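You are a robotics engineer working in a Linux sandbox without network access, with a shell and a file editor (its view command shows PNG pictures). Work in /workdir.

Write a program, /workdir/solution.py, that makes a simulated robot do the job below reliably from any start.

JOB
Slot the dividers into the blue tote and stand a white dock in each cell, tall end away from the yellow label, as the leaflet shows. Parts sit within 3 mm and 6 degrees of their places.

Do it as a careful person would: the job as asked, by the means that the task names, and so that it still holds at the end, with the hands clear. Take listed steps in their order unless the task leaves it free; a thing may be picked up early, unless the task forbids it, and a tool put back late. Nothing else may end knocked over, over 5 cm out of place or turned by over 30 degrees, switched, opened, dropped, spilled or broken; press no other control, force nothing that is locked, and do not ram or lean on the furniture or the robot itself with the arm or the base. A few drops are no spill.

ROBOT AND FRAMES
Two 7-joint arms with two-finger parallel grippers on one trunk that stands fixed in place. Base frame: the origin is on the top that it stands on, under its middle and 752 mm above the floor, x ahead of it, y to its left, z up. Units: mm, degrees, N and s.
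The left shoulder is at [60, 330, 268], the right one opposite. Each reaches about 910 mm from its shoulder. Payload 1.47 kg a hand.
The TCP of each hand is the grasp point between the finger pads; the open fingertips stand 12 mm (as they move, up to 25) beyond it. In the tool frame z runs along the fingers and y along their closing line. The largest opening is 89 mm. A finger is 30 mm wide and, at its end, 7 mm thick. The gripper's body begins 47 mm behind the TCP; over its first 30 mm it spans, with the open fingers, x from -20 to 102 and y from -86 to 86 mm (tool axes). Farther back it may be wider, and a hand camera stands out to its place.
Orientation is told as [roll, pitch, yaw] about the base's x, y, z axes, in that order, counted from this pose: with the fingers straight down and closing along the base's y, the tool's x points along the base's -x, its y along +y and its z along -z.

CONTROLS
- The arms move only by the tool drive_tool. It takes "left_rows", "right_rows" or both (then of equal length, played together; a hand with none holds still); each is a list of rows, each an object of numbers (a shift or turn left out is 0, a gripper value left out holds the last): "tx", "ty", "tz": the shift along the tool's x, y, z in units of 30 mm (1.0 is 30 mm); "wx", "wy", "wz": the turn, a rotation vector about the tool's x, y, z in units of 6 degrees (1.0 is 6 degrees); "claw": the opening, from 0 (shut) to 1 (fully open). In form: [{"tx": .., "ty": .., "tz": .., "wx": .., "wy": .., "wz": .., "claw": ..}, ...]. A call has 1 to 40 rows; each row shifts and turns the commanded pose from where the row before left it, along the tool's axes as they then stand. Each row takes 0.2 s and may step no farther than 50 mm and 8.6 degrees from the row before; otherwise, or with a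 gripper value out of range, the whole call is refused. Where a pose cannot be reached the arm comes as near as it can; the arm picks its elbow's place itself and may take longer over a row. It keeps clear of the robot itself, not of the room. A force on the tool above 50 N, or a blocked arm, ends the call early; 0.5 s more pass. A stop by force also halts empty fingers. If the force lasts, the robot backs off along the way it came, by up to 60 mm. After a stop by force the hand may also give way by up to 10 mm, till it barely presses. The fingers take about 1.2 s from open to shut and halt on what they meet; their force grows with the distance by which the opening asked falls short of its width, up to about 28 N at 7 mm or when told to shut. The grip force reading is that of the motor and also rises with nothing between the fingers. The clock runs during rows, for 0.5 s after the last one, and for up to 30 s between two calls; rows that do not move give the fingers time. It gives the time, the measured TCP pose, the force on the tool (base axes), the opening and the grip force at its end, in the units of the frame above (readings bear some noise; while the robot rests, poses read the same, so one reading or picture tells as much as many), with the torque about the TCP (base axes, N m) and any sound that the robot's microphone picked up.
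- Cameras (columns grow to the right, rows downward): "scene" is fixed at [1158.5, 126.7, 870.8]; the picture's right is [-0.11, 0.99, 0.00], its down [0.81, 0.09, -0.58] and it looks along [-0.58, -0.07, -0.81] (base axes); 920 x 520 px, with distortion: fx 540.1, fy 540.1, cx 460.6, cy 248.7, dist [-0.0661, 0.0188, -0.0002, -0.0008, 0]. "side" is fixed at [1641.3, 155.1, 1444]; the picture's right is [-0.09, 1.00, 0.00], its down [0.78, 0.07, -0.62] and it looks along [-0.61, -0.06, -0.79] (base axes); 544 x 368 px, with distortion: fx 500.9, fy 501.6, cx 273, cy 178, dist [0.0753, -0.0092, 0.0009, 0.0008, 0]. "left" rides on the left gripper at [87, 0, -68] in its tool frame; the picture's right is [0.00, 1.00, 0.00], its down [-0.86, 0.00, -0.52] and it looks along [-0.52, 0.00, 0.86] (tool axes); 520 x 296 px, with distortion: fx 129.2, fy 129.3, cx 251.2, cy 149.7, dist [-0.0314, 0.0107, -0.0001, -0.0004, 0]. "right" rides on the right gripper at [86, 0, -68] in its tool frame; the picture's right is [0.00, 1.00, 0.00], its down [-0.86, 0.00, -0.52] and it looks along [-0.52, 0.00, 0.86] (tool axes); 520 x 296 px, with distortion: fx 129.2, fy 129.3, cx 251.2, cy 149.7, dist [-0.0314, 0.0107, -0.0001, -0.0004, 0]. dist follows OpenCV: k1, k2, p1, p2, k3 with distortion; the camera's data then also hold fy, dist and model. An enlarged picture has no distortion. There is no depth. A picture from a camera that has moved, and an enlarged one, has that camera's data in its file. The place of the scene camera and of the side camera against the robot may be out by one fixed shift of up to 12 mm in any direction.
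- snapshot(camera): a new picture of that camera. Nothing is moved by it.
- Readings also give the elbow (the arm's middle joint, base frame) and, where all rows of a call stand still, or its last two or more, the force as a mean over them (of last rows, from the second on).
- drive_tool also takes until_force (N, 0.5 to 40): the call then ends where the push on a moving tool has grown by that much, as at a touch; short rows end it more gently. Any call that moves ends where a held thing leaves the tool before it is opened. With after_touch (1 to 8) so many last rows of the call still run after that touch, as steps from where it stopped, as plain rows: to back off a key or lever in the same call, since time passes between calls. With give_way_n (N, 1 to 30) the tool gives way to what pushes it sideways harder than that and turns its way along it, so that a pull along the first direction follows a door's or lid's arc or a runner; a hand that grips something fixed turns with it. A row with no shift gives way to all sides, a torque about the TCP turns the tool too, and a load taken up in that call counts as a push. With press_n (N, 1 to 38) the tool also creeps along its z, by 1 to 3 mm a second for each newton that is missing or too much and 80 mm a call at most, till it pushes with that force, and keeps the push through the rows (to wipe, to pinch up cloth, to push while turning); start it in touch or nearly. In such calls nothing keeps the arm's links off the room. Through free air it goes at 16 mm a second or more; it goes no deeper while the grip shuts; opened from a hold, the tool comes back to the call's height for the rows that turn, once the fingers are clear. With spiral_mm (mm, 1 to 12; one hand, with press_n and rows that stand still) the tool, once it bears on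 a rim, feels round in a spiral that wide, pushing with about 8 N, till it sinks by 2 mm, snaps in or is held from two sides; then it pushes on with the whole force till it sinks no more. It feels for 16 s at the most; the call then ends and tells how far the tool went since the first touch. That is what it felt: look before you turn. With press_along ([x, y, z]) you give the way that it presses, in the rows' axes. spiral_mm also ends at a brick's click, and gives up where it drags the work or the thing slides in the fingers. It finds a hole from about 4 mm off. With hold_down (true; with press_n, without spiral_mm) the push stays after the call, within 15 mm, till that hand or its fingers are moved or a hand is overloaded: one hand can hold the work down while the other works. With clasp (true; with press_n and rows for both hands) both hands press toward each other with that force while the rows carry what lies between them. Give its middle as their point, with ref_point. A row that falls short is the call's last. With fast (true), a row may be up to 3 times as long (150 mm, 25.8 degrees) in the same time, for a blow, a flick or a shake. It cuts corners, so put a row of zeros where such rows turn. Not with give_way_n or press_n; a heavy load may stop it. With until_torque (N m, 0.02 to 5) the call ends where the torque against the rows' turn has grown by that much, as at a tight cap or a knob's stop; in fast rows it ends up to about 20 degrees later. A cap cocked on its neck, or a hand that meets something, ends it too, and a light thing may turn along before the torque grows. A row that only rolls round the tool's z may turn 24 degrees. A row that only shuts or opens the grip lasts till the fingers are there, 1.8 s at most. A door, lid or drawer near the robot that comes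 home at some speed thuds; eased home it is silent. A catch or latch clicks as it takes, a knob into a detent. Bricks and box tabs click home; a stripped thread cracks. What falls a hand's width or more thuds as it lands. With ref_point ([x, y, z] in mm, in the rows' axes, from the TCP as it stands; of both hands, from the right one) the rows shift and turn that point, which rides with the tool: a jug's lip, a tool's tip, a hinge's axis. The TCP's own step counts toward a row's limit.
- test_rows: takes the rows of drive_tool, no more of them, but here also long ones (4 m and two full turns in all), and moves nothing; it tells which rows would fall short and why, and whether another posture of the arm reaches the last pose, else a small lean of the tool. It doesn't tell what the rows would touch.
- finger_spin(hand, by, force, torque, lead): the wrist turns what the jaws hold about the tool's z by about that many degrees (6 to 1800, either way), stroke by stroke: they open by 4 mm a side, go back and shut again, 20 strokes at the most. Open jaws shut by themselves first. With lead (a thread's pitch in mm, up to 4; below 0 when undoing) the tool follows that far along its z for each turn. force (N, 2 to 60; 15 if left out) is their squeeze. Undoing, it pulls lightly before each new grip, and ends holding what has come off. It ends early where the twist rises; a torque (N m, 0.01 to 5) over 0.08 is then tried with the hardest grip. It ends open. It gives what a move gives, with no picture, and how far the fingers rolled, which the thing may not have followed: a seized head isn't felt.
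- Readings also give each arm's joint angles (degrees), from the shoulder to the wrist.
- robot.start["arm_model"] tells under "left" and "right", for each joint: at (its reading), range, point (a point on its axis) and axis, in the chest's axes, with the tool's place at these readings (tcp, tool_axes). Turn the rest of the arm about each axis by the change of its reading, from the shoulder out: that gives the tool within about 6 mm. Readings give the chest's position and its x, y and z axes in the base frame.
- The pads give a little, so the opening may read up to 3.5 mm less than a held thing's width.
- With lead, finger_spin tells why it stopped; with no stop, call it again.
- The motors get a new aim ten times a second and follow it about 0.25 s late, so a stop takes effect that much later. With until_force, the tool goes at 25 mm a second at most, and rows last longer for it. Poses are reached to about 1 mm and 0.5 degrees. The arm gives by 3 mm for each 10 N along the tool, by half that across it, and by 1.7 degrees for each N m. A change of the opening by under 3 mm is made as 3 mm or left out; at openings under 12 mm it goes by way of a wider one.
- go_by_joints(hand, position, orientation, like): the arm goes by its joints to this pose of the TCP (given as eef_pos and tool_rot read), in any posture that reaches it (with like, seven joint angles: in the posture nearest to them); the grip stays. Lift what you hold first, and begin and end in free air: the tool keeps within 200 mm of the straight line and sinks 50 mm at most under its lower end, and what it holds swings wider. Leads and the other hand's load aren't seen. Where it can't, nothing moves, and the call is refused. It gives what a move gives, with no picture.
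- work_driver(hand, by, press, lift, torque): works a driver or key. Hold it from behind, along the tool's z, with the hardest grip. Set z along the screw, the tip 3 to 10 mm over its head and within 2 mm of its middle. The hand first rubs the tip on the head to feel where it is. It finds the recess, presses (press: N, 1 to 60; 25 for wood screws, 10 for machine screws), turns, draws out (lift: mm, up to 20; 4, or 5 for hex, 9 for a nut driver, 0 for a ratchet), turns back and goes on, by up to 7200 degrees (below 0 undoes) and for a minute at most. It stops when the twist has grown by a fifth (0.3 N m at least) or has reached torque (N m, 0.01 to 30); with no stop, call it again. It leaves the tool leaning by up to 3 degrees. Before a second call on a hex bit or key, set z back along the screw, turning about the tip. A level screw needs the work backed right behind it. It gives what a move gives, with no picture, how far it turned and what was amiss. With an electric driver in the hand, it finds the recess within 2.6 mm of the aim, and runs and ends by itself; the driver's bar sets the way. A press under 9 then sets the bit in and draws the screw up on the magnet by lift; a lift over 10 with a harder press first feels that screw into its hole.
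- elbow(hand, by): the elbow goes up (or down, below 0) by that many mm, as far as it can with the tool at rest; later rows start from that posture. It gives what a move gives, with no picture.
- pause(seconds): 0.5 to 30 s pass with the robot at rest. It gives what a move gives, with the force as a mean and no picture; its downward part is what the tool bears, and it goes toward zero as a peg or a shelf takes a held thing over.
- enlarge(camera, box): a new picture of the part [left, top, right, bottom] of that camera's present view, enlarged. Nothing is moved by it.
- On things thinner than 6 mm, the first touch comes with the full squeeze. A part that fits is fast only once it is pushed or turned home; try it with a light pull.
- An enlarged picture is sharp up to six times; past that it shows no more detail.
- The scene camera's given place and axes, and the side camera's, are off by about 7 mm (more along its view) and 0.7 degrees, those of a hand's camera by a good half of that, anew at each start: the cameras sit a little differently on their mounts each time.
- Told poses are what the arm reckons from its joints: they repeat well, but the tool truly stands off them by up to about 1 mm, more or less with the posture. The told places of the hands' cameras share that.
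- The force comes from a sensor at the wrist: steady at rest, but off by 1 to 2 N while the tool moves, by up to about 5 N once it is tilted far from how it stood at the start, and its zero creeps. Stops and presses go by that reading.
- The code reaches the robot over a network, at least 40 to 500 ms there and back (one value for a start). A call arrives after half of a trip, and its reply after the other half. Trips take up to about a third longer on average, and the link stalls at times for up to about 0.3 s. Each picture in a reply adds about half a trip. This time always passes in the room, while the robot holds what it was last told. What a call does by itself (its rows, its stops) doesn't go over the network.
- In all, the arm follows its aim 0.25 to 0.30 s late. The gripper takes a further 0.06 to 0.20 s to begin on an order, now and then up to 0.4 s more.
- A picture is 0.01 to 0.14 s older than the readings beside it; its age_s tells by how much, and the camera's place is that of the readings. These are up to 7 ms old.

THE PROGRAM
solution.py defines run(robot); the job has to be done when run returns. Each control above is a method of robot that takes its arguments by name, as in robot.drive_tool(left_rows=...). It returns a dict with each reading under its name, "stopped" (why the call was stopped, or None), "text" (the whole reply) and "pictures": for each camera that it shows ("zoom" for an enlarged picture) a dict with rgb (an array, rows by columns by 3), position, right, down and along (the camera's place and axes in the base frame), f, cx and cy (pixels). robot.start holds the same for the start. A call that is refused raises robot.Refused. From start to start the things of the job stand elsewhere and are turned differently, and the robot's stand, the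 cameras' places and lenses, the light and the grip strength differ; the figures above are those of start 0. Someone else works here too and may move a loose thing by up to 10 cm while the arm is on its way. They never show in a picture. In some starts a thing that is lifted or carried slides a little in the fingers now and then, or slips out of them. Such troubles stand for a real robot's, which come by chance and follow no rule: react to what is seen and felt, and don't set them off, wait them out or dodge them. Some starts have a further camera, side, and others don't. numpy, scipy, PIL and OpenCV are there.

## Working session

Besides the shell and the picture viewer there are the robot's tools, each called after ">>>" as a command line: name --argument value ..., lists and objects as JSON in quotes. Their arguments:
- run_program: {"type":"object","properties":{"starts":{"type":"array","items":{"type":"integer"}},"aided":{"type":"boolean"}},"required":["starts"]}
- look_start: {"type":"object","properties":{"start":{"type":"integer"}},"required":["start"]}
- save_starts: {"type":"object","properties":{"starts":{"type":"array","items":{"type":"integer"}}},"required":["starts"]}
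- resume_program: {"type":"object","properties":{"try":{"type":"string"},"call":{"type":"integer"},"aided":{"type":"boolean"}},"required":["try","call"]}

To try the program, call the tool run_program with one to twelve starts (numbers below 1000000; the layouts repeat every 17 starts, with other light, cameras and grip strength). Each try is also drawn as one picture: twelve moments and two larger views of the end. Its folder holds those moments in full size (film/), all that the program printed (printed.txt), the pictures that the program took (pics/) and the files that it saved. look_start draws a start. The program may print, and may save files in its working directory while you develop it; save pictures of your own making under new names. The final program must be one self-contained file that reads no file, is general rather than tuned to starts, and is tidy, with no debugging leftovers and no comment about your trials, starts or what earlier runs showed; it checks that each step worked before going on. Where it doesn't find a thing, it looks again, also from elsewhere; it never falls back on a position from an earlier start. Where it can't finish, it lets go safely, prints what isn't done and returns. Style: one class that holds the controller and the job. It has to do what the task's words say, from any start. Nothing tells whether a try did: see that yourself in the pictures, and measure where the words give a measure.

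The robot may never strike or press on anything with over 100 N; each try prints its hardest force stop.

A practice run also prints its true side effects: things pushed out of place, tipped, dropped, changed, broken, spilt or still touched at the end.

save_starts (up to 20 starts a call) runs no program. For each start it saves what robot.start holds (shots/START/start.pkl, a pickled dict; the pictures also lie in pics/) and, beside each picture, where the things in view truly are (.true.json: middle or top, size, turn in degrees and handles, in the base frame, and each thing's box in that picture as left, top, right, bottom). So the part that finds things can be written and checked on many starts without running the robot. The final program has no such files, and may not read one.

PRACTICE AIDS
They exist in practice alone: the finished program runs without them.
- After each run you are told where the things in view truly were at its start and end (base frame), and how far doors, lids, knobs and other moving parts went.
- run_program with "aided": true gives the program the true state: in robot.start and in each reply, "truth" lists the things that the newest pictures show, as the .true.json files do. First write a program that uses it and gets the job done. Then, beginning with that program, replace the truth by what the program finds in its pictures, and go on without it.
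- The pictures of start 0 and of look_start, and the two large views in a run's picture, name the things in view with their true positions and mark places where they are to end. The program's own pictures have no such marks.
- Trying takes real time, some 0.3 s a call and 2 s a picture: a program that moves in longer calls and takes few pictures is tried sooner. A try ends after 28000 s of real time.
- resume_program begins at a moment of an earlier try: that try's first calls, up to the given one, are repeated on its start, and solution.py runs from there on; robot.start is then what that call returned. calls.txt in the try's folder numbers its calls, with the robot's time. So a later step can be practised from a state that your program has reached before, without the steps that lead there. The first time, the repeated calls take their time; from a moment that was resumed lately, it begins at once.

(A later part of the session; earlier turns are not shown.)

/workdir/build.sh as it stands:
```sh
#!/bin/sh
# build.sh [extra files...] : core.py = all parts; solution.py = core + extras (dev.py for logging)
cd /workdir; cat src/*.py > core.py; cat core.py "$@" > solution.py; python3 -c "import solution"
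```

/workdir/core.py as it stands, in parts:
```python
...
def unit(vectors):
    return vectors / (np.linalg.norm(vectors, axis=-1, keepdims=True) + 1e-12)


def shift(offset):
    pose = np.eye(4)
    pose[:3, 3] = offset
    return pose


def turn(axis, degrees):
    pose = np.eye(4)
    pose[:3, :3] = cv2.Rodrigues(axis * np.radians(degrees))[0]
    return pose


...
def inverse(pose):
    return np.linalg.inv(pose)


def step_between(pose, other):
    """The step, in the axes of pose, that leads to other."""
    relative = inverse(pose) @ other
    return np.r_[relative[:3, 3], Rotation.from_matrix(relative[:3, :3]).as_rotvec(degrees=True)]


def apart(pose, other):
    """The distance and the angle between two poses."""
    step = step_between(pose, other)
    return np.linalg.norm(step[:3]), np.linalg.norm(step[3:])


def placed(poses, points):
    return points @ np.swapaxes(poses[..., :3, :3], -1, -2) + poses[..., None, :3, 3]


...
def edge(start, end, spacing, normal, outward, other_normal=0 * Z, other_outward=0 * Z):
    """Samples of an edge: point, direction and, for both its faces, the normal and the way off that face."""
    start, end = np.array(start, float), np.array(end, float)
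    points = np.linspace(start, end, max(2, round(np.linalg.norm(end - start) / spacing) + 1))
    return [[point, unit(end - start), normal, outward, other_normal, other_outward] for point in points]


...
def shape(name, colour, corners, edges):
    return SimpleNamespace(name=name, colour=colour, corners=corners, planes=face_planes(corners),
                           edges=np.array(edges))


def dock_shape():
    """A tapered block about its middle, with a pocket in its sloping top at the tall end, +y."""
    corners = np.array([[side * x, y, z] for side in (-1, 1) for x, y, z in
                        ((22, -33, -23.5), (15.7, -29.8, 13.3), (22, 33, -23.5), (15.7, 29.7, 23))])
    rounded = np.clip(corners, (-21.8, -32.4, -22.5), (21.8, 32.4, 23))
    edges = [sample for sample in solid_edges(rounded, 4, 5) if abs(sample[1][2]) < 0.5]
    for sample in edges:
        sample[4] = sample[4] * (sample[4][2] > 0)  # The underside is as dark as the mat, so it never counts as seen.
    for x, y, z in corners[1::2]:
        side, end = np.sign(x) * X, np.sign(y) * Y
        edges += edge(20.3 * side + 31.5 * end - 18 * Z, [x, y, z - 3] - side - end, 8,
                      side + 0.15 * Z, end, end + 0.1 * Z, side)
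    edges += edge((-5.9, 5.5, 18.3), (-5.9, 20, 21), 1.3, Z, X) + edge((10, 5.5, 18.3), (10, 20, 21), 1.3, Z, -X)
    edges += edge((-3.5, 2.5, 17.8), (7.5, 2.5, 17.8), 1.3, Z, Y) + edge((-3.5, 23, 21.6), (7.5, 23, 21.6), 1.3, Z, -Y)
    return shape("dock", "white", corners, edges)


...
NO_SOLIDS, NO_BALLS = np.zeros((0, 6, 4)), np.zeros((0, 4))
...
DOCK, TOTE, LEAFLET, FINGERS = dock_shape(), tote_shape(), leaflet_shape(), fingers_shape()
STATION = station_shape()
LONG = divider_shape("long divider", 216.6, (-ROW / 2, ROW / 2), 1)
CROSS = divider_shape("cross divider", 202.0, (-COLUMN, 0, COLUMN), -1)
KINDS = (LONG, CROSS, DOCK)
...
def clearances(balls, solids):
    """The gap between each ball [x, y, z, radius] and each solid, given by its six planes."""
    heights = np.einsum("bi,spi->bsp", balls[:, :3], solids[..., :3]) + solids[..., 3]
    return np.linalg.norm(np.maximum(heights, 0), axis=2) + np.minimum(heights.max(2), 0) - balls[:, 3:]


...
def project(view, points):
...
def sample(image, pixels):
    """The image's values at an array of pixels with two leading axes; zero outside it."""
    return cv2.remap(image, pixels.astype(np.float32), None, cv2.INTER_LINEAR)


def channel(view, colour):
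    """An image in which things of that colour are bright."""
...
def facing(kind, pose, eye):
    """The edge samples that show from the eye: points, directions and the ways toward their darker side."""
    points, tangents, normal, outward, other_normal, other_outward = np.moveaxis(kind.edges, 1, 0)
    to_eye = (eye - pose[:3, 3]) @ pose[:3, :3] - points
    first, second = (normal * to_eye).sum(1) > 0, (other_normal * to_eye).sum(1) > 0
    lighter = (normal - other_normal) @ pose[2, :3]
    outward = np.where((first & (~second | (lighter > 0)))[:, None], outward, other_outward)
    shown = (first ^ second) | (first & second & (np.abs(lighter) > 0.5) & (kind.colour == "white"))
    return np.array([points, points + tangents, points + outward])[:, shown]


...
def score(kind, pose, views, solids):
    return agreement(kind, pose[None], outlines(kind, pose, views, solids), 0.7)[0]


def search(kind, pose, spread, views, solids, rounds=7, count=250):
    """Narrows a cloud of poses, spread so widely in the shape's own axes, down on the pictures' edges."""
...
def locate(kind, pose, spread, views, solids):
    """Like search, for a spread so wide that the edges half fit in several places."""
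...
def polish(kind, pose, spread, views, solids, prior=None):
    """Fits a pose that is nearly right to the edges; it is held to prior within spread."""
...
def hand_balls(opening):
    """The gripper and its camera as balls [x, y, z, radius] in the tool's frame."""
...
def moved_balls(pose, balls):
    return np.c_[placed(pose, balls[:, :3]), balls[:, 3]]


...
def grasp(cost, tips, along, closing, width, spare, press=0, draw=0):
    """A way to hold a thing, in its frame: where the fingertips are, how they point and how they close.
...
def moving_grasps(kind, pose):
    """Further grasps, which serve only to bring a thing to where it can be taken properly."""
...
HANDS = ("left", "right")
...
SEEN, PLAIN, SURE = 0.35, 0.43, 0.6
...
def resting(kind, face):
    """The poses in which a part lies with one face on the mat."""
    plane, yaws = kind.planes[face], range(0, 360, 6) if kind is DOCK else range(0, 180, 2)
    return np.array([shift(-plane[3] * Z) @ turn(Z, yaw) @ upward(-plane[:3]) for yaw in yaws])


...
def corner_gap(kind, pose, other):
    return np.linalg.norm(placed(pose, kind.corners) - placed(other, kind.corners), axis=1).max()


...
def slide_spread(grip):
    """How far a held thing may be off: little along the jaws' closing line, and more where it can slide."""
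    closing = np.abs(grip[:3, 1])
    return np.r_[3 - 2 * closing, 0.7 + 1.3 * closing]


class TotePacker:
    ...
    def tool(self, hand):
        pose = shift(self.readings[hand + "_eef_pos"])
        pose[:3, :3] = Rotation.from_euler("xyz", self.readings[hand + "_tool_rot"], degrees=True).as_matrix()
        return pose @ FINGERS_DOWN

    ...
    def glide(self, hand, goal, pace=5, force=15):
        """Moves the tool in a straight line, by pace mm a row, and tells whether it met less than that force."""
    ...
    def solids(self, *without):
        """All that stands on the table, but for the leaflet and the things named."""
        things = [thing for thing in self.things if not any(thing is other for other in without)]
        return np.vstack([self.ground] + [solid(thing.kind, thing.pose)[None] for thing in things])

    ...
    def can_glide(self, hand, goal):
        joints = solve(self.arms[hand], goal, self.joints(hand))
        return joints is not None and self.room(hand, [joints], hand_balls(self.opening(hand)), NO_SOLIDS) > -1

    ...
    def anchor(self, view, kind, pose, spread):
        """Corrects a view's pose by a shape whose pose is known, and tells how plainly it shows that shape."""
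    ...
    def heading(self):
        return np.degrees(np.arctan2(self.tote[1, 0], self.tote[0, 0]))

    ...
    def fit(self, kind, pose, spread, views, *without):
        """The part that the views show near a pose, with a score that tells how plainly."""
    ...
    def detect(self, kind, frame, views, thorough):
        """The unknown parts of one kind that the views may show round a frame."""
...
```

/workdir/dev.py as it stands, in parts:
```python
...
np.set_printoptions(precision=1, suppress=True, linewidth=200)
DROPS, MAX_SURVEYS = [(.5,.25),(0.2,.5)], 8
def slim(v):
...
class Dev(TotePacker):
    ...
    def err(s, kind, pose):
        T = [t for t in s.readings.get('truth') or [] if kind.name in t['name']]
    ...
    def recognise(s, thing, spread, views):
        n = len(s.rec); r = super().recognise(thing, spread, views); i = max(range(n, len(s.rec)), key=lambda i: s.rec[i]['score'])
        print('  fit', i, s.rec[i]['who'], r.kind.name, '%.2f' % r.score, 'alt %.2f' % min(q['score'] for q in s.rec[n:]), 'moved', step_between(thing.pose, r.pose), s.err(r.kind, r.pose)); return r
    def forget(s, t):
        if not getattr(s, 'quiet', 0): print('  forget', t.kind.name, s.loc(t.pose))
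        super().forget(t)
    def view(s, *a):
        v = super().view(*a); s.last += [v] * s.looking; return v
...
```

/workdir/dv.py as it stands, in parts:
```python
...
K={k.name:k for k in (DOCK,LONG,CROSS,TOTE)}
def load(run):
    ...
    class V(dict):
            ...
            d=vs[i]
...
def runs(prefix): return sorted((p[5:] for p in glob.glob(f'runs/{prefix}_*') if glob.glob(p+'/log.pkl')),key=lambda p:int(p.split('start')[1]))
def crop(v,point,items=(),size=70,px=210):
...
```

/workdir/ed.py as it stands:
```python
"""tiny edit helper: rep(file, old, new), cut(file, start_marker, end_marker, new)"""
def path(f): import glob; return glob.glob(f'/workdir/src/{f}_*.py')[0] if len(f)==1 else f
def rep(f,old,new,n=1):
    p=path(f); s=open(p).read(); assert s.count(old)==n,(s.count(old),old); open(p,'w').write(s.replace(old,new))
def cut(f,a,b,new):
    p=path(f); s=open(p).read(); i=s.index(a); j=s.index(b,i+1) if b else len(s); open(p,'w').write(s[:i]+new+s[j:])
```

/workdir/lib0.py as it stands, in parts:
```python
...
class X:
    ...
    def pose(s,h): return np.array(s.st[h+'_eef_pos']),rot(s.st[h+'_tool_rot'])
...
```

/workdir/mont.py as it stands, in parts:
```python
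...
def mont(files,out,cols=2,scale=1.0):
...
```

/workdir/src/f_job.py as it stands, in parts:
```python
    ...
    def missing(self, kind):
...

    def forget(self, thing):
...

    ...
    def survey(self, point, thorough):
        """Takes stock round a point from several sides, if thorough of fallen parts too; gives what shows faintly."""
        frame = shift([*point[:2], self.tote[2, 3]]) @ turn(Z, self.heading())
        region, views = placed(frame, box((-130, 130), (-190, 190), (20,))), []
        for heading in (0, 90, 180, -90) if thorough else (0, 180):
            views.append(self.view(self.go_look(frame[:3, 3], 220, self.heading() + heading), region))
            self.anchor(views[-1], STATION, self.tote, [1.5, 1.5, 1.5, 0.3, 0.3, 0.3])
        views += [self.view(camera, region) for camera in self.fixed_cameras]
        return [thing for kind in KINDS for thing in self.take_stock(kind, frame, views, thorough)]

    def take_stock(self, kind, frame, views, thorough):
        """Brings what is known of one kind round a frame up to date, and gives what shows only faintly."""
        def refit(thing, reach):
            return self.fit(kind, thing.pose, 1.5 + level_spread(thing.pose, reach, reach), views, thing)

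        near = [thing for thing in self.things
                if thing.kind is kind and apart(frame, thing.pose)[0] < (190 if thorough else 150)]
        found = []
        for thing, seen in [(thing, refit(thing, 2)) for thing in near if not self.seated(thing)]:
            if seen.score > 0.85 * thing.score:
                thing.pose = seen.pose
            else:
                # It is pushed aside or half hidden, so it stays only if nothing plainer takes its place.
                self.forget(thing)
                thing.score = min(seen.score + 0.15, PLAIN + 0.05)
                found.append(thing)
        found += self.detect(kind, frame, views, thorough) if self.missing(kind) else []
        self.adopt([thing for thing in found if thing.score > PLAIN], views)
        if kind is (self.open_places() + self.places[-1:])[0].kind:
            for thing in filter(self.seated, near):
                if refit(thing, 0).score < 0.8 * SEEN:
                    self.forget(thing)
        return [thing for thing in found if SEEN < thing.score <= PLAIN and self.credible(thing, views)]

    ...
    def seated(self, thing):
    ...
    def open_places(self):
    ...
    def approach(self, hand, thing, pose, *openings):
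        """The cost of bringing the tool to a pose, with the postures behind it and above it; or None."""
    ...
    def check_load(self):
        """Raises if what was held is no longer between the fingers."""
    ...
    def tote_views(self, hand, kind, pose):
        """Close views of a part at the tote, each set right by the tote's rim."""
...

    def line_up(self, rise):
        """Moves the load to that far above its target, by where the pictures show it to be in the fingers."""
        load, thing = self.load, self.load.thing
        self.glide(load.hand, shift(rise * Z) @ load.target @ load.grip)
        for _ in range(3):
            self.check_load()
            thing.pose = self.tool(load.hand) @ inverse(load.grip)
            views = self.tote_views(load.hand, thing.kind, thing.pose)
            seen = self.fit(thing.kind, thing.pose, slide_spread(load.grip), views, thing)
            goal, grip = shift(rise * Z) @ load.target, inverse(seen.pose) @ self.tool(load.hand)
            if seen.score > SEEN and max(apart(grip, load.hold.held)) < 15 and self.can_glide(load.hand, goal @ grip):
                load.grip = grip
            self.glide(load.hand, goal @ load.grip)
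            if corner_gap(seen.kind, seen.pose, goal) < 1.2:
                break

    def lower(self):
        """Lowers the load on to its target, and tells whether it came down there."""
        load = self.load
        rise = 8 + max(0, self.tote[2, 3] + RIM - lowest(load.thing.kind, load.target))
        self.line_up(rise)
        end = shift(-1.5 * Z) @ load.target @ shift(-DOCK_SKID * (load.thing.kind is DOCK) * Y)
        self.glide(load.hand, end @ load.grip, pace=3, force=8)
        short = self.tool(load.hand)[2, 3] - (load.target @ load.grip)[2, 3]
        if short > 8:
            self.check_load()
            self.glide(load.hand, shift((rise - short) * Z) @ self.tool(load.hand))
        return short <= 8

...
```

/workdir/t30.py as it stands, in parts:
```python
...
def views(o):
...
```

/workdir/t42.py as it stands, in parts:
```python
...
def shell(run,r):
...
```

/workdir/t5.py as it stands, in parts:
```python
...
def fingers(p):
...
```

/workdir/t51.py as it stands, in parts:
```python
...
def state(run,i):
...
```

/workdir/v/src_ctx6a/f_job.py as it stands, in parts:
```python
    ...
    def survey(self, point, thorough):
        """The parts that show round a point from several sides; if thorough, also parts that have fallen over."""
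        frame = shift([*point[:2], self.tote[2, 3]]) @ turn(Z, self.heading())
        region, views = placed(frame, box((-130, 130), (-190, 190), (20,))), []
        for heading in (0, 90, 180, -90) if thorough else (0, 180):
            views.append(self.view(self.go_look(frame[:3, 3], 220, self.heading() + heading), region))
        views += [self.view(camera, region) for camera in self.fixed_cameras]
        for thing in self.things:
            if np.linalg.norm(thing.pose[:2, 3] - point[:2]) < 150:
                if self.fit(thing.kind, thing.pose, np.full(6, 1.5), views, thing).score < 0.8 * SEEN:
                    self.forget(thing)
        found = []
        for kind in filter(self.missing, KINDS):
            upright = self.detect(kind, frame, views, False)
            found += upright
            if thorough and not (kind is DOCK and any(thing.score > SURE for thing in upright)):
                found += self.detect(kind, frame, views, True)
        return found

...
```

```bash
cd /workdir && rm -f v/a.png && cat > t67.py <<'E'
from t42 import *
run='035_start257'; rec,V=load(run); r=rec[383]; views=[V[k] for k in r['views']]; d=shell(run,r); t=r['lost'][0]; print(t)
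P=[shift(t['centre']-p[:3,3])@p for p in d.tote@resting(DOCK,5)]
p=min(P,key=lambda p:abs((np.degrees(np.arctan2(p[1,0],p[0,0]))-t['yaw']+180)%360-180)); dy=t['yaw']-np.degrees(np.arctan2(p[1,0],p[0,0])); c=p[:3,3].copy(); p=turn(Z,dy)@p; p[:3,3]=c
print(step_between(d.tote,p),np.degrees(np.arccos(p[2,2])),resting(DOCK,5)[0][2,3])
ims=[]
for v in views[:5]:
    xs,ys=np.meshgrid(np.arange(-30,30,.25),np.arange(-40,40,.25)); g=np.dstack([xs,ys,np.full(xs.shape,-23.5)])@p[:3,:3].T+p[:3,3]
    im=sample(v.rgb,project(v,g))[:,:,::-1].astype(np.uint8).copy()
    for k in range(-30,31,10): im[(k+40)*4,::4]=(0,0,255); im[::4,min(239,(k+30)*4)]=(0,0,255)
    ims.append(im)
ims+=[cv2.resize(crop(SimpleNamespace(**{**vars(v),'rgb':np.dstack([channel(v,'white')]*3)}),t['centre'],[(DOCK,p,NO_SOLIDS,(0,0,255))],60,240),(240,240)) for v in views[:5]]
mont(ims,'v/a.png',5,1); print(score(DOCK,p,views,d.solids()),d.fit(DOCK,p,[2]*6,views).score)
E
python3 t67.py; cat t33.py | head -30; grep -l "rummage\|sift\|detect" t*.py
```

```text
{'name': 'white charging dock', 'centre': [492.0, 89.0, 28.0], 'size': [44.0, 66.0, 48.0], 'yaw': -127.0, 'tilt': 174, 'foot_top_z': [1.0, 56.0]}
[-181.9  -57.4   20.6    9.5 -178.7  -14.5] 170.74073711565347 17.9215603168617
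-0.1276178244976609 0.18597998430868928
from dv import *
def cases(prefix,name='dock'):
    for run in runs(prefix):
        try: rec,V=load(run)
        except Exception: continue
        done=set()
        for i,r in enumerate(rec):
            if r['who']=='hunt' and len(r['views'])>4:
                L=[t for t in r['lost'] if name in t['name']]; key=tuple(tuple(t['centre']) for t in L)
                if L and key not in done: done.add(key); yield run,i,r,[V[k] for k in r['views']],L
def blobs(d,point,views):
    pitch=3; xs,ys=(np.arange(-240,240,pitch)+c for c in point[:2]); grid=np.dstack([*np.meshgrid(xs,ys),np.full((len(ys),len(xs)),d.tote[2,3]+42)]); maps=[]
    for v in views[:4]:
        flat=np.log(sample(cv2.GaussianBlur(channel(v,'white'),(0,0),1),project(v,grid)).clip(0)+60).astype(np.float32)
        maps.append(cv2.morphologyEx(cv2.GaussianBlur(flat,(0,0),1),cv2.MORPH_TOPHAT,cv2.getStructuringElement(cv2.MORPH_ELLIPSE,(19,19))))
    return grid,maps
if __name__=='__main__':
  ims=[]
  for run,i,r,views,L in cases('017'):
    d=restore(r); print(run,i,[(step_between(d.tote,shift(t['centre']))[:3],t['tilt']) for t in L],np.linalg.norm((L[0]['centre']-r['point'])[:2])); grid,maps=blobs(d,r['point'],views)
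    a=np.mean([sample(v.rgb,project(v,grid)) for v in views[:4]],0)[:,:,::-1].astype(np.uint8); m=cv2.GaussianBlur(np.min(maps,0),(0,0),4)
    b=cv2.applyColorMap((m*500).clip(0,255).astype(np.uint8),cv2.COLORMAP_TURBO); c=((L[0]['centre'][:2]-grid[0,0,:2])/3).astype(int); cv2.drawMarker(b,tuple(c.tolist()),(255,255,255),0,5)
    ims+=[cv2.resize(x,None,fx=2,fy=2) for x in (a,b)]
  mont(ims[::2]+ims[1::2],'v/a.png',len(ims)//2,1)
t34.py
t63.py
```

View /workdir/v/a.png

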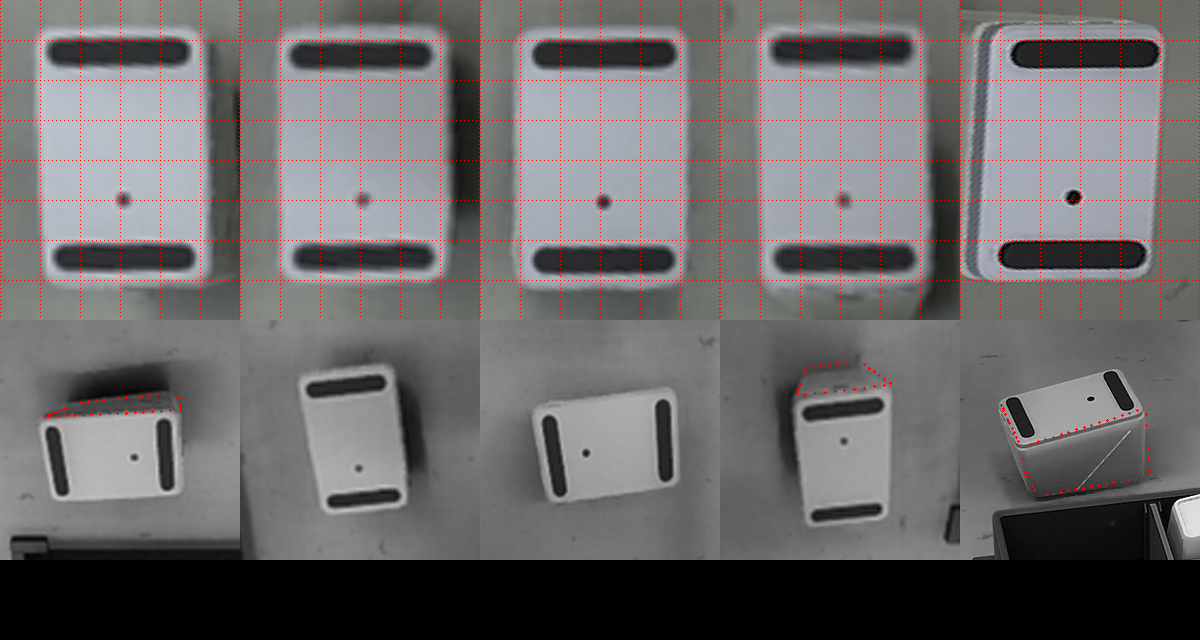

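```bash
cd /workdir && cp core.py core_old.py && python3 - <<'E'
from ed import *
rep('src/a_geom.py', '''    for sample in edges:
        sample[4] = sample[4] * (sample[4][2] > 0)  # The underside is as dark as the mat, so it never counts as seen.
''', '')
rep('src/a_geom.py', '''    return shape("dock", "white", corners, edges)''', '''    for y, side in product((-25.5, 25.5), (-1, 1)):
        edges += edge((-13, y + 3.5 * side, -23.3), (13, y + 3.5 * side, -23.3), 4, -Z, -side * Y)
    for angle in range(0, 360, 60):
        out, along, _ = turn(Z, angle)[:3, :3].T
        edges += edge(11 * Y - 23 * Z + 2 * out - 0.4 * along, 11 * Y - 23 * Z + 2 * out + 0.4 * along, 1, -Z, -out)
    return shape("dock", "white", corners, edges)''')
rep('src/a_geom.py', '''"""A tapered block about its middle, with a pocket in its sloping top at the tall end, +y."""''', '''"""A tapered block about its middle, tall at +y, with a pocket on top and two black feet and a screw below."""''')
rep('src/b_vision.py', '''    lighter = (normal''', '''    if kind is DOCK and pose[2, 2] > -0.4:
        second &= other_normal[:, 2] > 0  # The underside is as dark as the mat unless it faces the light.
    lighter = (normal''')
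E
./build.sh dev.py; cat > t68.py <<'E'
"""dock detection on logged thorough hunts: python3 t68.py old|new RUNS"""
import sys,importlib
if sys.argv[1]=='old': sys.modules['core']=importlib.import_module('core_old')
from t42 import *
from multiprocessing import Pool
def job(run):
    rec,V=load(run); seen=[]
    for i,r in enumerate(rec):
        if r['who']!='hunt' or not r['fallen'] or not r['truth'] or len(r['views'])<5: continue
        T=[t for t in r['truth'] if 'dock' in t['name'] and t['tilt']>25 and np.linalg.norm((t['centre']-r['point'])[:2])<150 and not any(np.linalg.norm(np.array(t['centre'])-s)<15 for s in seen)]
        if len(T)!=1: continue
        t=T[0]; seen.append(t['centre']); d=shell(run,r); d.things=[o for o in d.things if o.kind is not DOCK or np.linalg.norm(t['centre']-o.pose[:3,3])>30 and (min(np.linalg.norm(u['centre']-o.pose[:3,3]) for u in r['truth'])<8 or o.pose[2,2]>.99)]
        views=[V[k] for k in r['views']]; t0=time.time(); d.missing=lambda k:1
        for v in views[:4]: d.anchor(v,STATION,d.tote,[1.5,1.5,1.5,.3,.3,.3])
        f=d.detect(DOCK,shift([*r['point'][:2], d.tote[2, 3]]) @ turn(Z, d.heading()),views,True); f=[x for x in f if all(u is t or np.linalg.norm(u['centre']-x.pose[:3,3])>8 for u in r['truth'])]; b=max(f,key=lambda x:x.score,default=None)
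        if b: e=np.linalg.norm(b.pose[:3,3]-t['centre']); tl=np.degrees(np.arccos(np.clip(b.pose[2,2],-1,1))); y=(np.degrees(np.arctan2(b.pose[1,0],b.pose[0,0]))-t['yaw']+180)%360-180
        print(f"{run} {i} {step_between(d.tote,shift(t['centre']))[:3].round()} tilt {t['tilt']} | {b and '%.2f e%.0f t%.0f y%.0f %s'%(b.score,e,tl,y,'ok' if e<6 and abs(tl-t['tilt'])<12 and abs(y)<60 and b.score>PLAIN else 'BAD')} {time.time()-t0:.0f}s",flush=True); V.clear()
with Pool(2) as p: p.map(job,sum((runs(x) for x in sys.argv[2:]),[]),1)
E
ls runs | cut -c1-3 | uniq | tr '\n' ' '; for r in 022 023 024 025 026 027 028 029 030 031 033 035; do echo -n "$r:$(ls runs/${r}_*/views.pkl 2>/dev/null | wc -l) "; done; export OMP_NUM_THREADS=1; (python3 t68.py new 022 023 025 026 031 033 035 > v/n.txt 2>&1; python3 t68.py old 022 023 025 026 031 033 035 > v/o.txt 2>&1; echo done > v/done.txt) & sleep 570; cat v/n.txt | wc -l
```

```text
008 009 017 018 019 020 021 022 023 024 025 026 027 028 029 030 031 032 033 034 035 036 037 022:0 023:0 024:0 025:0 026:0 027:0 028:0 029:0 030:0 031:10 033:10 035:10 21
```

```bash
cd /workdir; sleep 560; cat v/n.txt; cat v/o.txt
```

```text
022_start207 149 [-227.  -55.   19.] tilt 99 | 0.73 e1 t99 y4 ok 11s
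023_start209 1032 [195. -84.  18.] tilt 99 | 0.62 e1 t99 y-4 ok 12s
023_start210 199 [-317.  -72.   19.] tilt 99 | 0.66 e1 t99 y4 ok 12s
022_start207 213 [-73.   2.  42.] tilt 49 | 0.80 e2 t48 y0 ok 81s
023_start210 243 [22.  2. 41.] tilt 52 | 0.70 e1 t49 y-4 ok 80s
023_start212 396 [-259.   61.   19.] tilt 99 | 0.72 e2 t99 y4 ok 12s
023_start210 322 [218. -46.  19.] tilt 99 | 0.66 e1 t99 y-4 ok 11s
023_start214 228 [ 74. -74.  41.] tilt 52 | 0.75 e1 t50 y-1 ok 77s
023_start215 331 [-208.  -36.   42.] tilt 54 | 0.45 e2 t55 y3 ok 81s
031_start228 404 [-138.   50.   19.] tilt 99 | None 81s
023_start215 429 [-135.   28.   19.] tilt 99 | None 79s
031_start229 247 [-159.  -33.   31.] tilt 97 | 0.56 e2 t95 y1 ok 80s
031_start230 405 [82. -3. 52.] tilt 47 | 0.78 e2 t46 y-1 ok 77s
031_start231 262 [-207.  -58.   30.] tilt 97 | 0.63 e1 t95 y1 ok 12s
031_start231 458 [-363.  -99.   18.] tilt 172 | 0.72 e3 t172 y-1 ok 13s
031_start229 305 [70. 68. 52.] tilt 45 | 0.64 e1 t46 y1 ok 73s
031_start229 412 [238. -39.  20.] tilt 99 | 0.73 e2 t99 y5 ok 11s
031_start229 450 [158. -52.  20.] tilt 99 | 0.60 e2 t99 y5 ok 12s
031_start233 390 [-82.  -9.  53.] tilt 44 | 0.80 e0 t44 y0 ok 75s
031_start229 548 [260. -75.  20.] tilt 99 | 0.60 e3 t99 y-4 ok 73s
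031_start236 453 [-14.   4.  52.] tilt 59 | 0.80 e1 t59 y0 ok 77s
033_start238 221 [-207.   -6.   46.] tilt 53 | 0.47 e5 t124 y179 BAD 79s
033_start239 306 [ -13. -190.   10.] tilt 99 | 0.58 e1 t99 y-4 ok 72s
033_start238 339 [-22.   0.  41.] tilt 49 | 0.81 e1 t48 y1 ok 77s
033_start239 355 [-171.   -4.   19.] tilt 99 | 0.47 e1 t99 y-4 ok 71s
033_start238 390 [211.  13.  19.] tilt 99 | 0.65 e1 t99 y-4 ok 12s
033_start239 402 [258. -73.  19.] tilt 99 | 0.69 e1 t99 y-4 ok 11s
033_start238 495 [171. -29.  19.] tilt 99 | 0.70 e1 t99 y-4 ok 14s
033_start238 552 [359. -65.  19.] tilt 99 | 0.71 e2 t97 y-2 ok 16s
033_start240 219 [-265.   57.   19.] tilt 99 | 0.64 e3 t99 y-4 ok 13s
033_start239 445 [240. -96.  19.] tilt 99 | 0.56 e1 t99 y-4 ok 73s
033_start243 222 [-133.   28.   21.] tilt 99 | 0.69 e3 t99 y5 ok 12s
033_start243 269 [-72.   1.  40.] tilt 100 | 0.62 e2 t100 y-2 ok 10s
033_start246 153 [-140.   73.   20.] tilt 105 | 0.74 e1 t102 y5 ok 11s
033_start240 274 [-82.   3.  42.] tilt 42 | 0.72 e2 t41 y-1 ok 76s
033_start246 300 [163. -20.  18.] tilt 99 | 0.67 e1 t99 y-4 ok 11s
033_start240 318 [-252.  -43.   18.] tilt 99 | 0.63 e1 t99 y4 ok 12s
035_start249 358 [-23. -14.  34.] tilt 97 | 0.56 e2 t95 y1 ok 73s
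033_start240 405 [-78. -62.  34.] tilt 95 | 0.52 e1 t94 y-2 ok 68s
035_start251 382 [ 25. -77.  40.] tilt 32 | 0.80 e2 t31 y-1 ok 10s
035_start252 290 [-76.  69.  41.] tilt 33 | 0.75 e0 t33 y-1 ok 12s
035_start252 333 [-157.   15.   20.] tilt 99 | 0.70 e2 t99 y4 ok 13s
035_start252 501 [-247.   -5.   20.] tilt 99 | 0.63 e2 t99 y-5 ok 17s
035_start249 418 [-22.   3.  35.] tilt 103 | 0.68 e1 t102 y-4 ok 75s
035_start249 562 [28. -1. 40.] tilt 33 | 0.78 e2 t32 y-1 ok 12s
035_start255 201 [-136.   25.   19.] tilt 99 | 0.65 e2 t99 y4 ok 13s
035_start254 381 [207.  -5.  31.] tilt 95 | 0.55 e0 t94 y-3 ok 77s
035_start254 441 [76. -1. 41.] tilt 35 | 0.78 e1 t34 y-0 ok 12s
035_start255 303 [-125.  -51.   46.] tilt 54 | 0.75 e1 t53 y0 ok 77s
035_start255 351 [-24. -10.  35.] tilt 97 | 0.60 e2 t95 y1 ok 12s
035_start256 362 [ 23. -15.  34.] tilt 97 | 0.57 e2 t95 y1 ok 78scat: v/o.txt: No such file or directory
```

```bash
cd /workdir; while [ ! -f v/done.txt ]; do sleep 10; done; python3 - <<'E'
R=lambda f:{l.split(' [')[0]:l.strip() for l in open(f) if '|' in l}
n,o=R('v/n.txt'),R('v/o.txt'); print(sum(' ok' in v for v in n.values()),sum(' ok' in v for v in o.values()),len(n))
for k in n:
    if ' ok' not in n[k] or ' ok' not in o[k]: print(n[k],'| old',o[k].split('|')[1])
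E
```

```text
Still running in the background as job /tmp/bash_jobs.1000/b42f07357470 (pid 27471).
```

```bash
cd /workdir; for i in $(seq 50); do [ -f v/done.txt ] && break; sleep 10; done; sleep 12; cat /tmp/bash_jobs.1000/b42f07357470/stdout
```

```text
53 50 56
023_start215 331 [-208.  -36.   42.] tilt 54 | 0.45 e2 t55 y3 ok 81s | old  0.57 e9 t118 y165 BAD 71s
031_start228 404 [-138.   50.   19.] tilt 99 | None 81s | old  None 73s
023_start215 429 [-135.   28.   19.] tilt 99 | None 79s | old  None 73s
031_start231 458 [-363.  -99.   18.] tilt 172 | 0.72 e3 t172 y-1 ok 13s | old  0.45 e10 t81 y114 BAD 74s
031_start229 305 [70. 68. 52.] tilt 45 | 0.64 e1 t46 y1 ok 73s | old  0.45 e187 t179 y58 BAD 69s
033_start238 221 [-207.   -6.   46.] tilt 53 | 0.47 e5 t124 y179 BAD 79s | old  0.53 e2 t52 y-1 ok 78s
035_start257 383 [-182.  -57.   21.] tilt 174 | 0.73 e3 t171 y1 ok 15s | old  0.50 e170 t158 y-6 BAD 58s
```

```bash
cd /workdir; cat > t69.py <<'E'
"""margin between the divider kinds in first surveys"""
from t42 import *
from multiprocessing import Pool
def job(run):
    try: rec,V=load(run)
    except Exception: return []
    H=[r for r in rec if r['who']=='hunt'][:2]; out=[]
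    for r,kind,other in zip(H,(LONG,CROSS),(CROSS,LONG)):
        d=shell(run,r); views=[V[k] for k in r['views']]; T=[t for t in d.things if t.kind is kind]; d.things=[]
        if not views: continue
        for t in T:
            a=d.fit(kind,t.pose,[4,4,3,3,3,3],views).score; b=max(d.fit(other,t.pose@shift(x*X),[4,4,3,3,3,3],views).score for x in (-7,7)); out.append((kind is LONG,a,a-b))
    return out
with Pool(2) as p: R=np.array(sum(p.map(job,sum((runs(x) for x in sys.argv[1:]),[]),1),[]))
np.set_printoptions(precision=3)
for k in (1,0): q=R[R[:,0]==k]; print(k,len(q),np.percentile(q[:,1],[0,5,50]),np.sort(q[:,2])[:8],np.median(q[:,2]))
E
OMP_NUM_THREADS=1 timeout 570 python3 t69.py 026 031 033 035
```

```text
1 123 [0.462 0.501 0.681] [0.005 0.026 0.043 0.065 0.077 0.085 0.087 0.087] 0.15168467096723748
0 82 [0.    0.532 0.656] [0.    0.003 0.026 0.046 0.046 0.052 0.054 0.055] 0.09417248329582084
```

```bash
cd /workdir; for f in runs/0{26,31,33,35}_*/log.txt; do awk -v f=$f '/^PICK/{exit} /^SURVEY/{n++} /adopt .* divider/{k++; if ($4<0.53) s=s" "$2":"$4} /replaced/{s=s" REPL:"$2} END{if (n!=2||k!=5||s!="") print f,n,k,s}' $f; done; python3 - <<'E'
from ed import *
f='src/f_job.py'
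rep(f,'''        return [thing for kind in KINDS for thing in self.take_stock(kind, frame, views, thorough)]''','''        return self.take_stock("tan", frame, views, thorough) + self.take_stock("white", frame, views, thorough)''')
rep(f,'''    def take_stock(self, kind, frame, views, thorough):
        """Brings what is known of one kind round a frame up to date, and gives what shows only faintly."""''','''    def take_stock(self, colour, frame, views, thorough):
        """Brings what is known of the parts of one colour round a frame up to date; gives what shows faintly."""''')
rep(f,'''if thing.kind is kind and apart(frame''','''if thing.kind.colour == colour and apart(frame''')
rep(f,'''        found += self.detect(kind, frame, views, thorough) if self.missing(kind) else []
''','''        for kind in filter(self.missing, KINDS):
            found += self.detect(kind, frame, views, thorough) if kind.colour == colour else []
''')
rep(f,'''        if kind is (self.open_places() + self.places[-1:])[0].kind:
            for thing in filter(self.seated, near):
                if refit(thing, 0).score < 0.8 * SEEN:
                    self.forget(thing)
''','''        due = (self.open_places() + self.places[-1:])[0].kind
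        for thing in filter(self.seated, near):
            if thing.kind is due and refit(thing, 0).score < 0.8 * SEEN:
                self.forget(thing)
''')
E
./build.sh dev.py; cat > t70.py <<'E'
from t51 import *
d,rec,V=state('035_start248',230); th=next(t for t in d.things if t.kind is LONG and not d.seated(t)); print(step_between(d.tote,th.pose)); print(placed(inverse(d.tote)@th.pose,LONG.corners))
pose=th.pose; down = -unit(pose[2, :3] * [0, 1, 1]); drop, span = np.abs(down[1:]) @ [[1.2, 34], [17, 2.4]]; print(drop,span)
for off in (-90,-80,-60,60,70,80,90):
  for sp in (12,8,5):
    h=grasp(0, off*X + drop * down, down, np.cross(X, down), span, sp, press=2); p=pose@h.start; print(off,sp,[clearances(moved_balls(p,hand_balls(o)),d.solids(th)[3:]).min().round(1) for o in (h.opening,h.width)],[bool(d.approach(x,th,p,h.opening,h.width)) for x in HANDS],end='; ')
  print()
print(sorted([(clearances(moved_balls(pose@h.start,hand_balls(h.opening)),d.solids(th)).min().round(1).item(),h.width) for h in moving_grasps(LONG,pose)])[-6:])
E
python3 t70.py
```

```text
runs/026_start218/log.txt 2 5  cross:0.51
runs/026_start222/log.txt 2 5  long:0.51
runs/031_start228/log.txt 2 5  cross:0.52
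runs/031_start229/log.txt 2 5  long:0.48 long:0.47
runs/031_start235/log.txt 2 5  long:0.52 long:0.49 long:0.47
runs/033_start238/log.txt 2 5  long:0.50 long:0.50 long:0.49
runs/033_start243/log.txt 2 5  long:0.49
runs/033_start247/log.txt 2 5  long:0.51
[-79.6  -0.9  16.4 -38.9 -36.4  80.2]
[[ -73.7 -109.8    5.8]
 [ -99.2 -108.1   28.3]
 [ -75.3 -109.7    4. ]
 [-100.8 -108.    26.4]
 [ -58.4  106.2    6.4]
 [ -83.9  108.    28.9]
 [ -60.   106.4    4.6]
 [ -85.5  108.1   27.1]]
12.125862324354397 27.119544527658096
-90 12 [np.float64(-0.7), np.float64(-6.3)] [False, False]; -90 8 [np.float64(-2.5), np.float64(-6.3)] [False, False]; -90 5 [np.float64(-4.0), np.float64(-6.3)] [False, False]; 
-80 12 [np.float64(-1.2), np.float64(-7.0)] [False, False]; -80 8 [np.float64(-3.2), np.float64(-7.0)] [False, False]; -80 5 [np.float64(-4.7), np.float64(-7.0)] [False, False]; 
-60 12 [np.float64(-2.6), np.float64(-8.4)] [False, False]; -60 8 [np.float64(-4.6), np.float64(-8.4)] [False, False]; -60 5 [np.float64(-5.9), np.float64(-8.4)] [False, False]; 
60 12 [np.float64(-9.6), np.float64(-3.9)] [False, False]; 60 8 [np.float64(-7.9), np.float64(-3.9)] [False, False]; 60 5 [np.float64(-6.4), np.float64(-3.9)] [False, False]; 
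70 12 [np.float64(-9.2), np.float64(-3.2)] [False, False]; 70 8 [np.float64(-7.2), np.float64(-3.2)] [False, False]; 70 5 [np.float64(-5.7), np.float64(-3.2)] [False, False]; 
80 12 [np.float64(-8.5), np.float64(-2.5)] [False, False]; 80 8 [np.float64(-6.5), np.float64(-2.5)] [False, False]; 80 5 [np.float64(-5.0), np.float64(-2.5)] [False, False]; 
90 12 [np.float64(-7.8), np.float64(-1.8)] [False, False]; 90 8 [np.float64(-5.8), np.float64(-1.8)] [False, False]; 90 5 [np.float64(-4.3), np.float64(-1.8)] [False, False]; 
[(-7.5, 2.4), (-7.5, 2.4), (-6.8, 2.4), (-6.8, 2.4), (-3.6, 2.4), (-3.6, 2.4)]
```

```bash
cd /workdir; cat > t71.py <<'E'
"""wide in-hand search where the narrow one is faint"""
from t42 import *
from multiprocessing import Pool
def job(run):
    try: rec,V=load(run)
    except Exception: return 0
    last=-99; n=0
    for i,r in enumerate(rec):
        if r['who']!='line_up': continue
        n+=1; kind=K[r['kind']]; T=np.array([t['centre'] for t in r['truth'] if kind.name in t['name']]); err=lambda p:np.linalg.norm(T-p[:3,3],axis=1).min()
        if r['score']>PLAIN or i-last<3: continue
        last=i; views=[V[k] for k in r['views']]; S=r['solids'].astype(float); sp=r['spread']
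        p=locate(kind,r['pose'],4*sp,views,S); p=polish(kind,search(kind,p,sp,views,S),sp,views,S,p)
        print(run,i,kind.name[:4],'narrow %.2f e%.1f wide %.2f e%.1f'%(r['score'],err(r['out']),score(kind,p,views,S),err(p)),step_between(r['pose'],p).round(),flush=True); V.clear()
    return n
with Pool(2) as p: print(sum(p.map(job,sum((runs(x) for x in sys.argv[1:]),[]),1)))
E
OMP_NUM_THREADS=1 timeout 570 python3 t71.py 026 031 033 035 > v/w.txt; wc -l v/w.txt; tail -1 v/w.txt; awk '{a=substr($6,2); b=substr($9,2); if ($5<0.35 || a>4 || b>4) print}' v/w.txt | cut -c1-120 | head -60
```

```text
65 v/w.txt
1547
026_start224 228 dock narrow 0.34 e1.7 wide 0.39 e1.7 [-0.  0. -0.  3.  3.  1.]
031_start229 459 dock narrow 0.34 e2.4 wide 0.33 e3.0 [ 2. -0.  1.  1.  4.  1.]
031_start231 271 dock narrow 0.23 e1.7 wide 0.42 e2.5 [-2. -1. -2.  3.  2. -2.]
031_start229 486 dock narrow 0.30 e1.7 wide 0.53 e1.8 [ 1. -0. -0.  0. -0.  1.]
031_start231 278 dock narrow 0.24 e4.1 wide 0.61 e5.4 [-5.  0.  1.  1. -7. -7.]
031_start231 285 dock narrow 0.01 e4.4 wide 0.35 e1.5 [ 0. -0.  3.  2.  0.  2.]
031_start231 292 dock narrow 0.18 e2.4 wide 0.33 e2.5 [-1. -3. -2.  1.  2.  0.]
031_start229 551 dock narrow 0.29 e1.6 wide 0.43 e7.3 [ 7.  0. -5. -4.  4. -3.]
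031_start231 299 dock narrow 0.34 e1.0 wide 0.56 e2.9 [-2. -1. -4.  3.  4. -6.]
031_start231 337 dock narrow 0.29 e2.6 wide 0.60 e5.2 [-6.  0.  1.  1. -7. -6.]
031_start229 565 dock narrow 0.22 e1.2 wide 0.43 e12.3 [-12.  -0.  -4.  -4.  27. -13.]
031_start231 344 dock narrow 0.28 e2.3 wide 0.45 e2.6 [-2. -2. -0.  1.  2.  0.]
031_start229 572 dock narrow 0.42 e5.0 wide 0.41 e5.2 [ 4.  1. -1. -1.  1.  1.]
031_start231 358 dock narrow 0.21 e2.8 wide 0.47 e0.4 [ 0. -0.  2.  2.  1. -0.]
031_start231 365 dock narrow 0.11 e4.2 wide 0.35 e8.4 [-5. -4.  3.  2. -2. -7.]
031_start231 397 dock narrow 0.25 e4.0 wide 0.54 e1.1 [-0. -1.  1.  2.  1.  0.]
031_start229 630 dock narrow 0.26 e2.9 wide 0.29 e6.1 [ 0.  6. -0. -1. -0. -0.]
031_start231 404 dock narrow 0.09 e29.0 wide 0.72 e8.0 [ -8. -26.  -7.  34. -11.  -5.]
031_start229 637 dock narrow 0.37 e0.8 wide 0.45 e5.9 [ 5. -0. -3. -2.  4. -7.]
031_start231 407 dock narrow 0.11 e28.5 wide 0.73 e6.7 [ -7. -26.  -7.  34.  -9.  -4.]
031_start231 410 dock narrow 0.11 e27.0 wide 0.73 e7.6 [ -7. -27.  -6.  35. -11.  -4.]
031_start229 668 dock narrow 0.29 e1.8 wide 0.37 e13.6 [-14.  -1.  -3.  -4.  27. -12.]
031_start231 413 dock narrow 0.12 e27.4 wide 0.73 e9.4 [ -7. -23. -10.  35. -10.  -4.]
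031_start229 675 dock narrow 0.40 e5.5 wide 0.39 e5.7 [ 4.  1. -1. -1. -0. -0.]
033_start238 498 dock narrow 0.24 e5.4 wide 0.36 e4.0 [ 2. -1. -2.  0.  9.  0.]
033_start238 555 dock narrow 0.30 e3.2 wide 0.51 e2.6 [ 2.  1. -3.  0.  8.  1.]
031_start229 748 dock narrow 0.34 e1.8 wide 0.44 e2.0 [ 1.  0. -0. -0. -1. -0.]
031_start229 755 dock narrow 0.27 e3.6 wide 0.31 e3.1 [ 2.  0. -0. -2. -1. -1.]
033_start239 448 dock narrow 0.31 e1.5 wide 0.32 e1.5 [ 0.  1. -0.  0.  3.  1.]
031_start229 762 dock narrow 0.35 e1.8 wide 0.46 e6.4 [ 5.  0. -2. -0.  4. -2.]
031_start229 788 dock narrow 0.33 e2.1 wide 0.41 e1.9 [ 1. -0. -1. -0. -0. -1.]
035_start248 599 long narrow 0.40 e57.2 wide 0.41 e60.1 [18. -0.  1.  0.  1.  0.]
031_start229 795 dock narrow 0.30 e2.5 wide 0.38 e18.3 [-20.  -2.  -3.  -5.  33.  -7.]
035_start249 660 dock narrow 0.16 e99.8 wide 0.42 e101.2 [-4.  0. -3. -3. -5. -0.]
031_start229 802 dock narrow 0.40 e5.1 wide 0.38 e5.5 [ 4. -0. -3. -3.  8. -5.]
035_start252 464 dock narrow 0.24 e3.0 wide 0.38 e28.0 [-21. -10. -15. -13.   5.   3.]
035_start255 204 dock narrow 0.16 e25.0 wide 0.63 e1.7 [ -2. -29.   1.  -1.   3.  -9.]
035_start255 207 dock narrow 0.30 e16.5 wide 0.59 e0.5 [ -2. -29.   5. -12.  -1.  -9.]
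031_start229 847 dock narrow 0.28 e3.3 wide 0.31 e2.9 [ 1.  0. -1. -1. -2. -0.]
035_start255 210 dock narrow 0.15 e34.0 wide 0.60 e0.3 [ -1. -29.   6. -13.  -1.  -9.]
031_start229 854 dock narrow 0.33 e1.3 wide 0.42 e6.0 [ 4. -0. -2. -2.  4. -8.]
035_start255 213 dock narrow 0.27 e17.0 wide 0.56 e1.7 [ -2. -28.   6. -17.  -0.  -7.]
031_start229 884 dock narrow 0.28 e2.6 wide 0.43 e12.7 [-14.   0.  -4.  -4.  27. -12.]
031_start229 891 dock narrow 0.40 e5.5 wide 0.39 e6.1 [ 4.  1. -1.  1.  1.  2.]
031_start229 926 dock narrow 0.33 e2.3 wide 0.41 e2.1 [ 0.  0.  1. -1.  0. -1.]
031_start229 933 dock narrow 0.27 e3.3 wide 0.30 e2.7 [ 2.  0. -1. -2. -1. -1.]
031_start229 940 dock narrow 0.36 e1.8 wide 0.39 e9.2 [ 8. -0. -4. -1.  2. -3.]
1547
```

```bash
cd /workdir; for r in 018 019 020 024 025 026 027 028 029 030; do cat runs/${r}_*/log.txt 2>/dev/null | awk -v r=$r '/DROP/{d++} /^END/{e++} /^Setback/{c[$0]++} END{printf "%s ends %d drops %d: ",r,e,d; for(k in c) printf "%s=%d ", substr(k,10),c[k]; print ""}'; done | cut -c1-400; cat runs/032_*/printed.txt | sort | uniq -c; python3 - <<'E'
from ed import *
f='src/f_job.py'
cut(f,'    def line_up(self, rise):','    def lower(self):','''    def see_load(self):
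        """The held part as the pictures show it; one that sits far off in the fingers has to show very plainly."""
        hand, thing, spread = self.load.hand, self.load.thing, slide_spread(self.load.grip)
        thing.pose = self.tool(hand) @ inverse(self.load.grip)
        views = self.tote_views(hand, thing.kind, thing.pose)
        near = self.fit(thing.kind, thing.pose, spread, views, thing)
        if near.score > PLAIN:
            return near
        far = locate(thing.kind, thing.pose, 4 * spread, views, self.solids(thing))
        far = self.fit(thing.kind, far, spread, views, thing)
        return far if far.score > max(near.score + 0.15, PLAIN + 0.07) else near

    def line_up(self, rise):
        """Moves the load to that far above its target, by where the pictures show it to be in the fingers."""
        load, goal = self.load, shift(rise * Z) @ self.load.target
        self.glide(load.hand, goal @ load.grip)
        for _ in range(3):
            self.check_load()
            seen = self.see_load()
            grip = inverse(seen.pose) @ self.tool(load.hand)
            needed = SEEN if max(apart(grip, load.hold.held)) < 15 else PLAIN
            if seen.score > needed and self.can_glide(load.hand, goal @ grip):
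                load.grip = grip
            self.glide(load.hand, goal @ load.grip)
            if corner_gap(seen.kind, seen.pose, goal) < 1.2:
                break

''')
rep('dev.py','DROPS, MAX_SURVEYS = [(.5,.25),(0.2,.5)], 8','DROPS, MAX_SURVEYS, SLIDE = [], 10, .4')
rep('dev.py',"""s.err(r.kind, r.pose)); return r
    def forget""","""s.err(r.kind, r.pose))
        if s.rec[i]['who'] == 'pick' and s.fresh and s.random.random() < SLIDE:
            o = s.random.choice([-1, 1]) * s.random.uniform(6, 26); r.pose = r.pose @ shift(o * (Y if r.kind is DOCK else X)); print('  SLIDE %.0f' % o); s.fresh = False
        return r
    def forget""")
E
./build.sh dev.py; awk 'length>120' src/*.py; sed -n '/def see_load/,/def let_go/p' src/f_job.py | tail -22
```

```text
018 ends 12 drops 0: a dock stands another way round than it seemed to.=8 a dock is not where it was.=2 a dock could not be gripped.=3 a dock slipped out.=3 
019 ends 0 drops 0: 
020 ends 0 drops 0: 
024 ends 0 drops 0: 
025 ends 0 drops 0: 
026 ends 11 drops 0: a cross divider could not be gripped.=1 a dock is not where it was.=1 a dock could not be gripped.=4 a dock slipped out.=7 
027 ends 0 drops 0: 
028 ends 0 drops 0: 
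029 ends 0 drops 0: 
030 ends 0 drops 0: 
      1 Setback: a cross divider slipped out.
      4 Setback: a dock could not be gripped.
      1 Setback: a dock is not where it was.
      4 Setback: a dock slipped out.
     10 The tote is packed.
            grip = inverse(seen.pose) @ self.tool(load.hand)
            needed = SEEN if max(apart(grip, load.hold.held)) < 15 else PLAIN
            if seen.score > needed and self.can_glide(load.hand, goal @ grip):
                load.grip = grip
            self.glide(load.hand, goal @ load.grip)
            if corner_gap(seen.kind, seen.pose, goal) < 1.2:
                break

    def lower(self):
        """Lowers the load on to its target, and tells whether it came down there."""
        load = self.load
        rise = 8 + max(0, self.tote[2, 3] + RIM - lowest(load.thing.kind, load.target))
        self.line_up(rise)
        end = shift(-1.5 * Z) @ load.target @ shift(-DOCK_SKID * (load.thing.kind is DOCK) * Y)
        self.glide(load.hand, end @ load.grip, pace=3, force=8)
        short = self.tool(load.hand)[2, 3] - (load.target @ load.grip)[2, 3]
        if short > 8:
            self.check_load()
            self.glide(load.hand, shift((rise - short) * Z) @ self.tool(load.hand))
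        return short <= 8

    def let_go(self, hand, opening):
```

```bash
cd /workdir; python3 - <<'E'
from ed import *
rep('src/f_job.py','far.score > max(near.score + 0.15, PLAIN + 0.07)','far.score > (PLAIN + SURE) / 2')
E
./build.sh dev.py; rm -rf runs/031_*/views.pkl.bak; df -h /workdir | tail -1
```

```text
/dev/vda        252G   17G   65G  21% /
```

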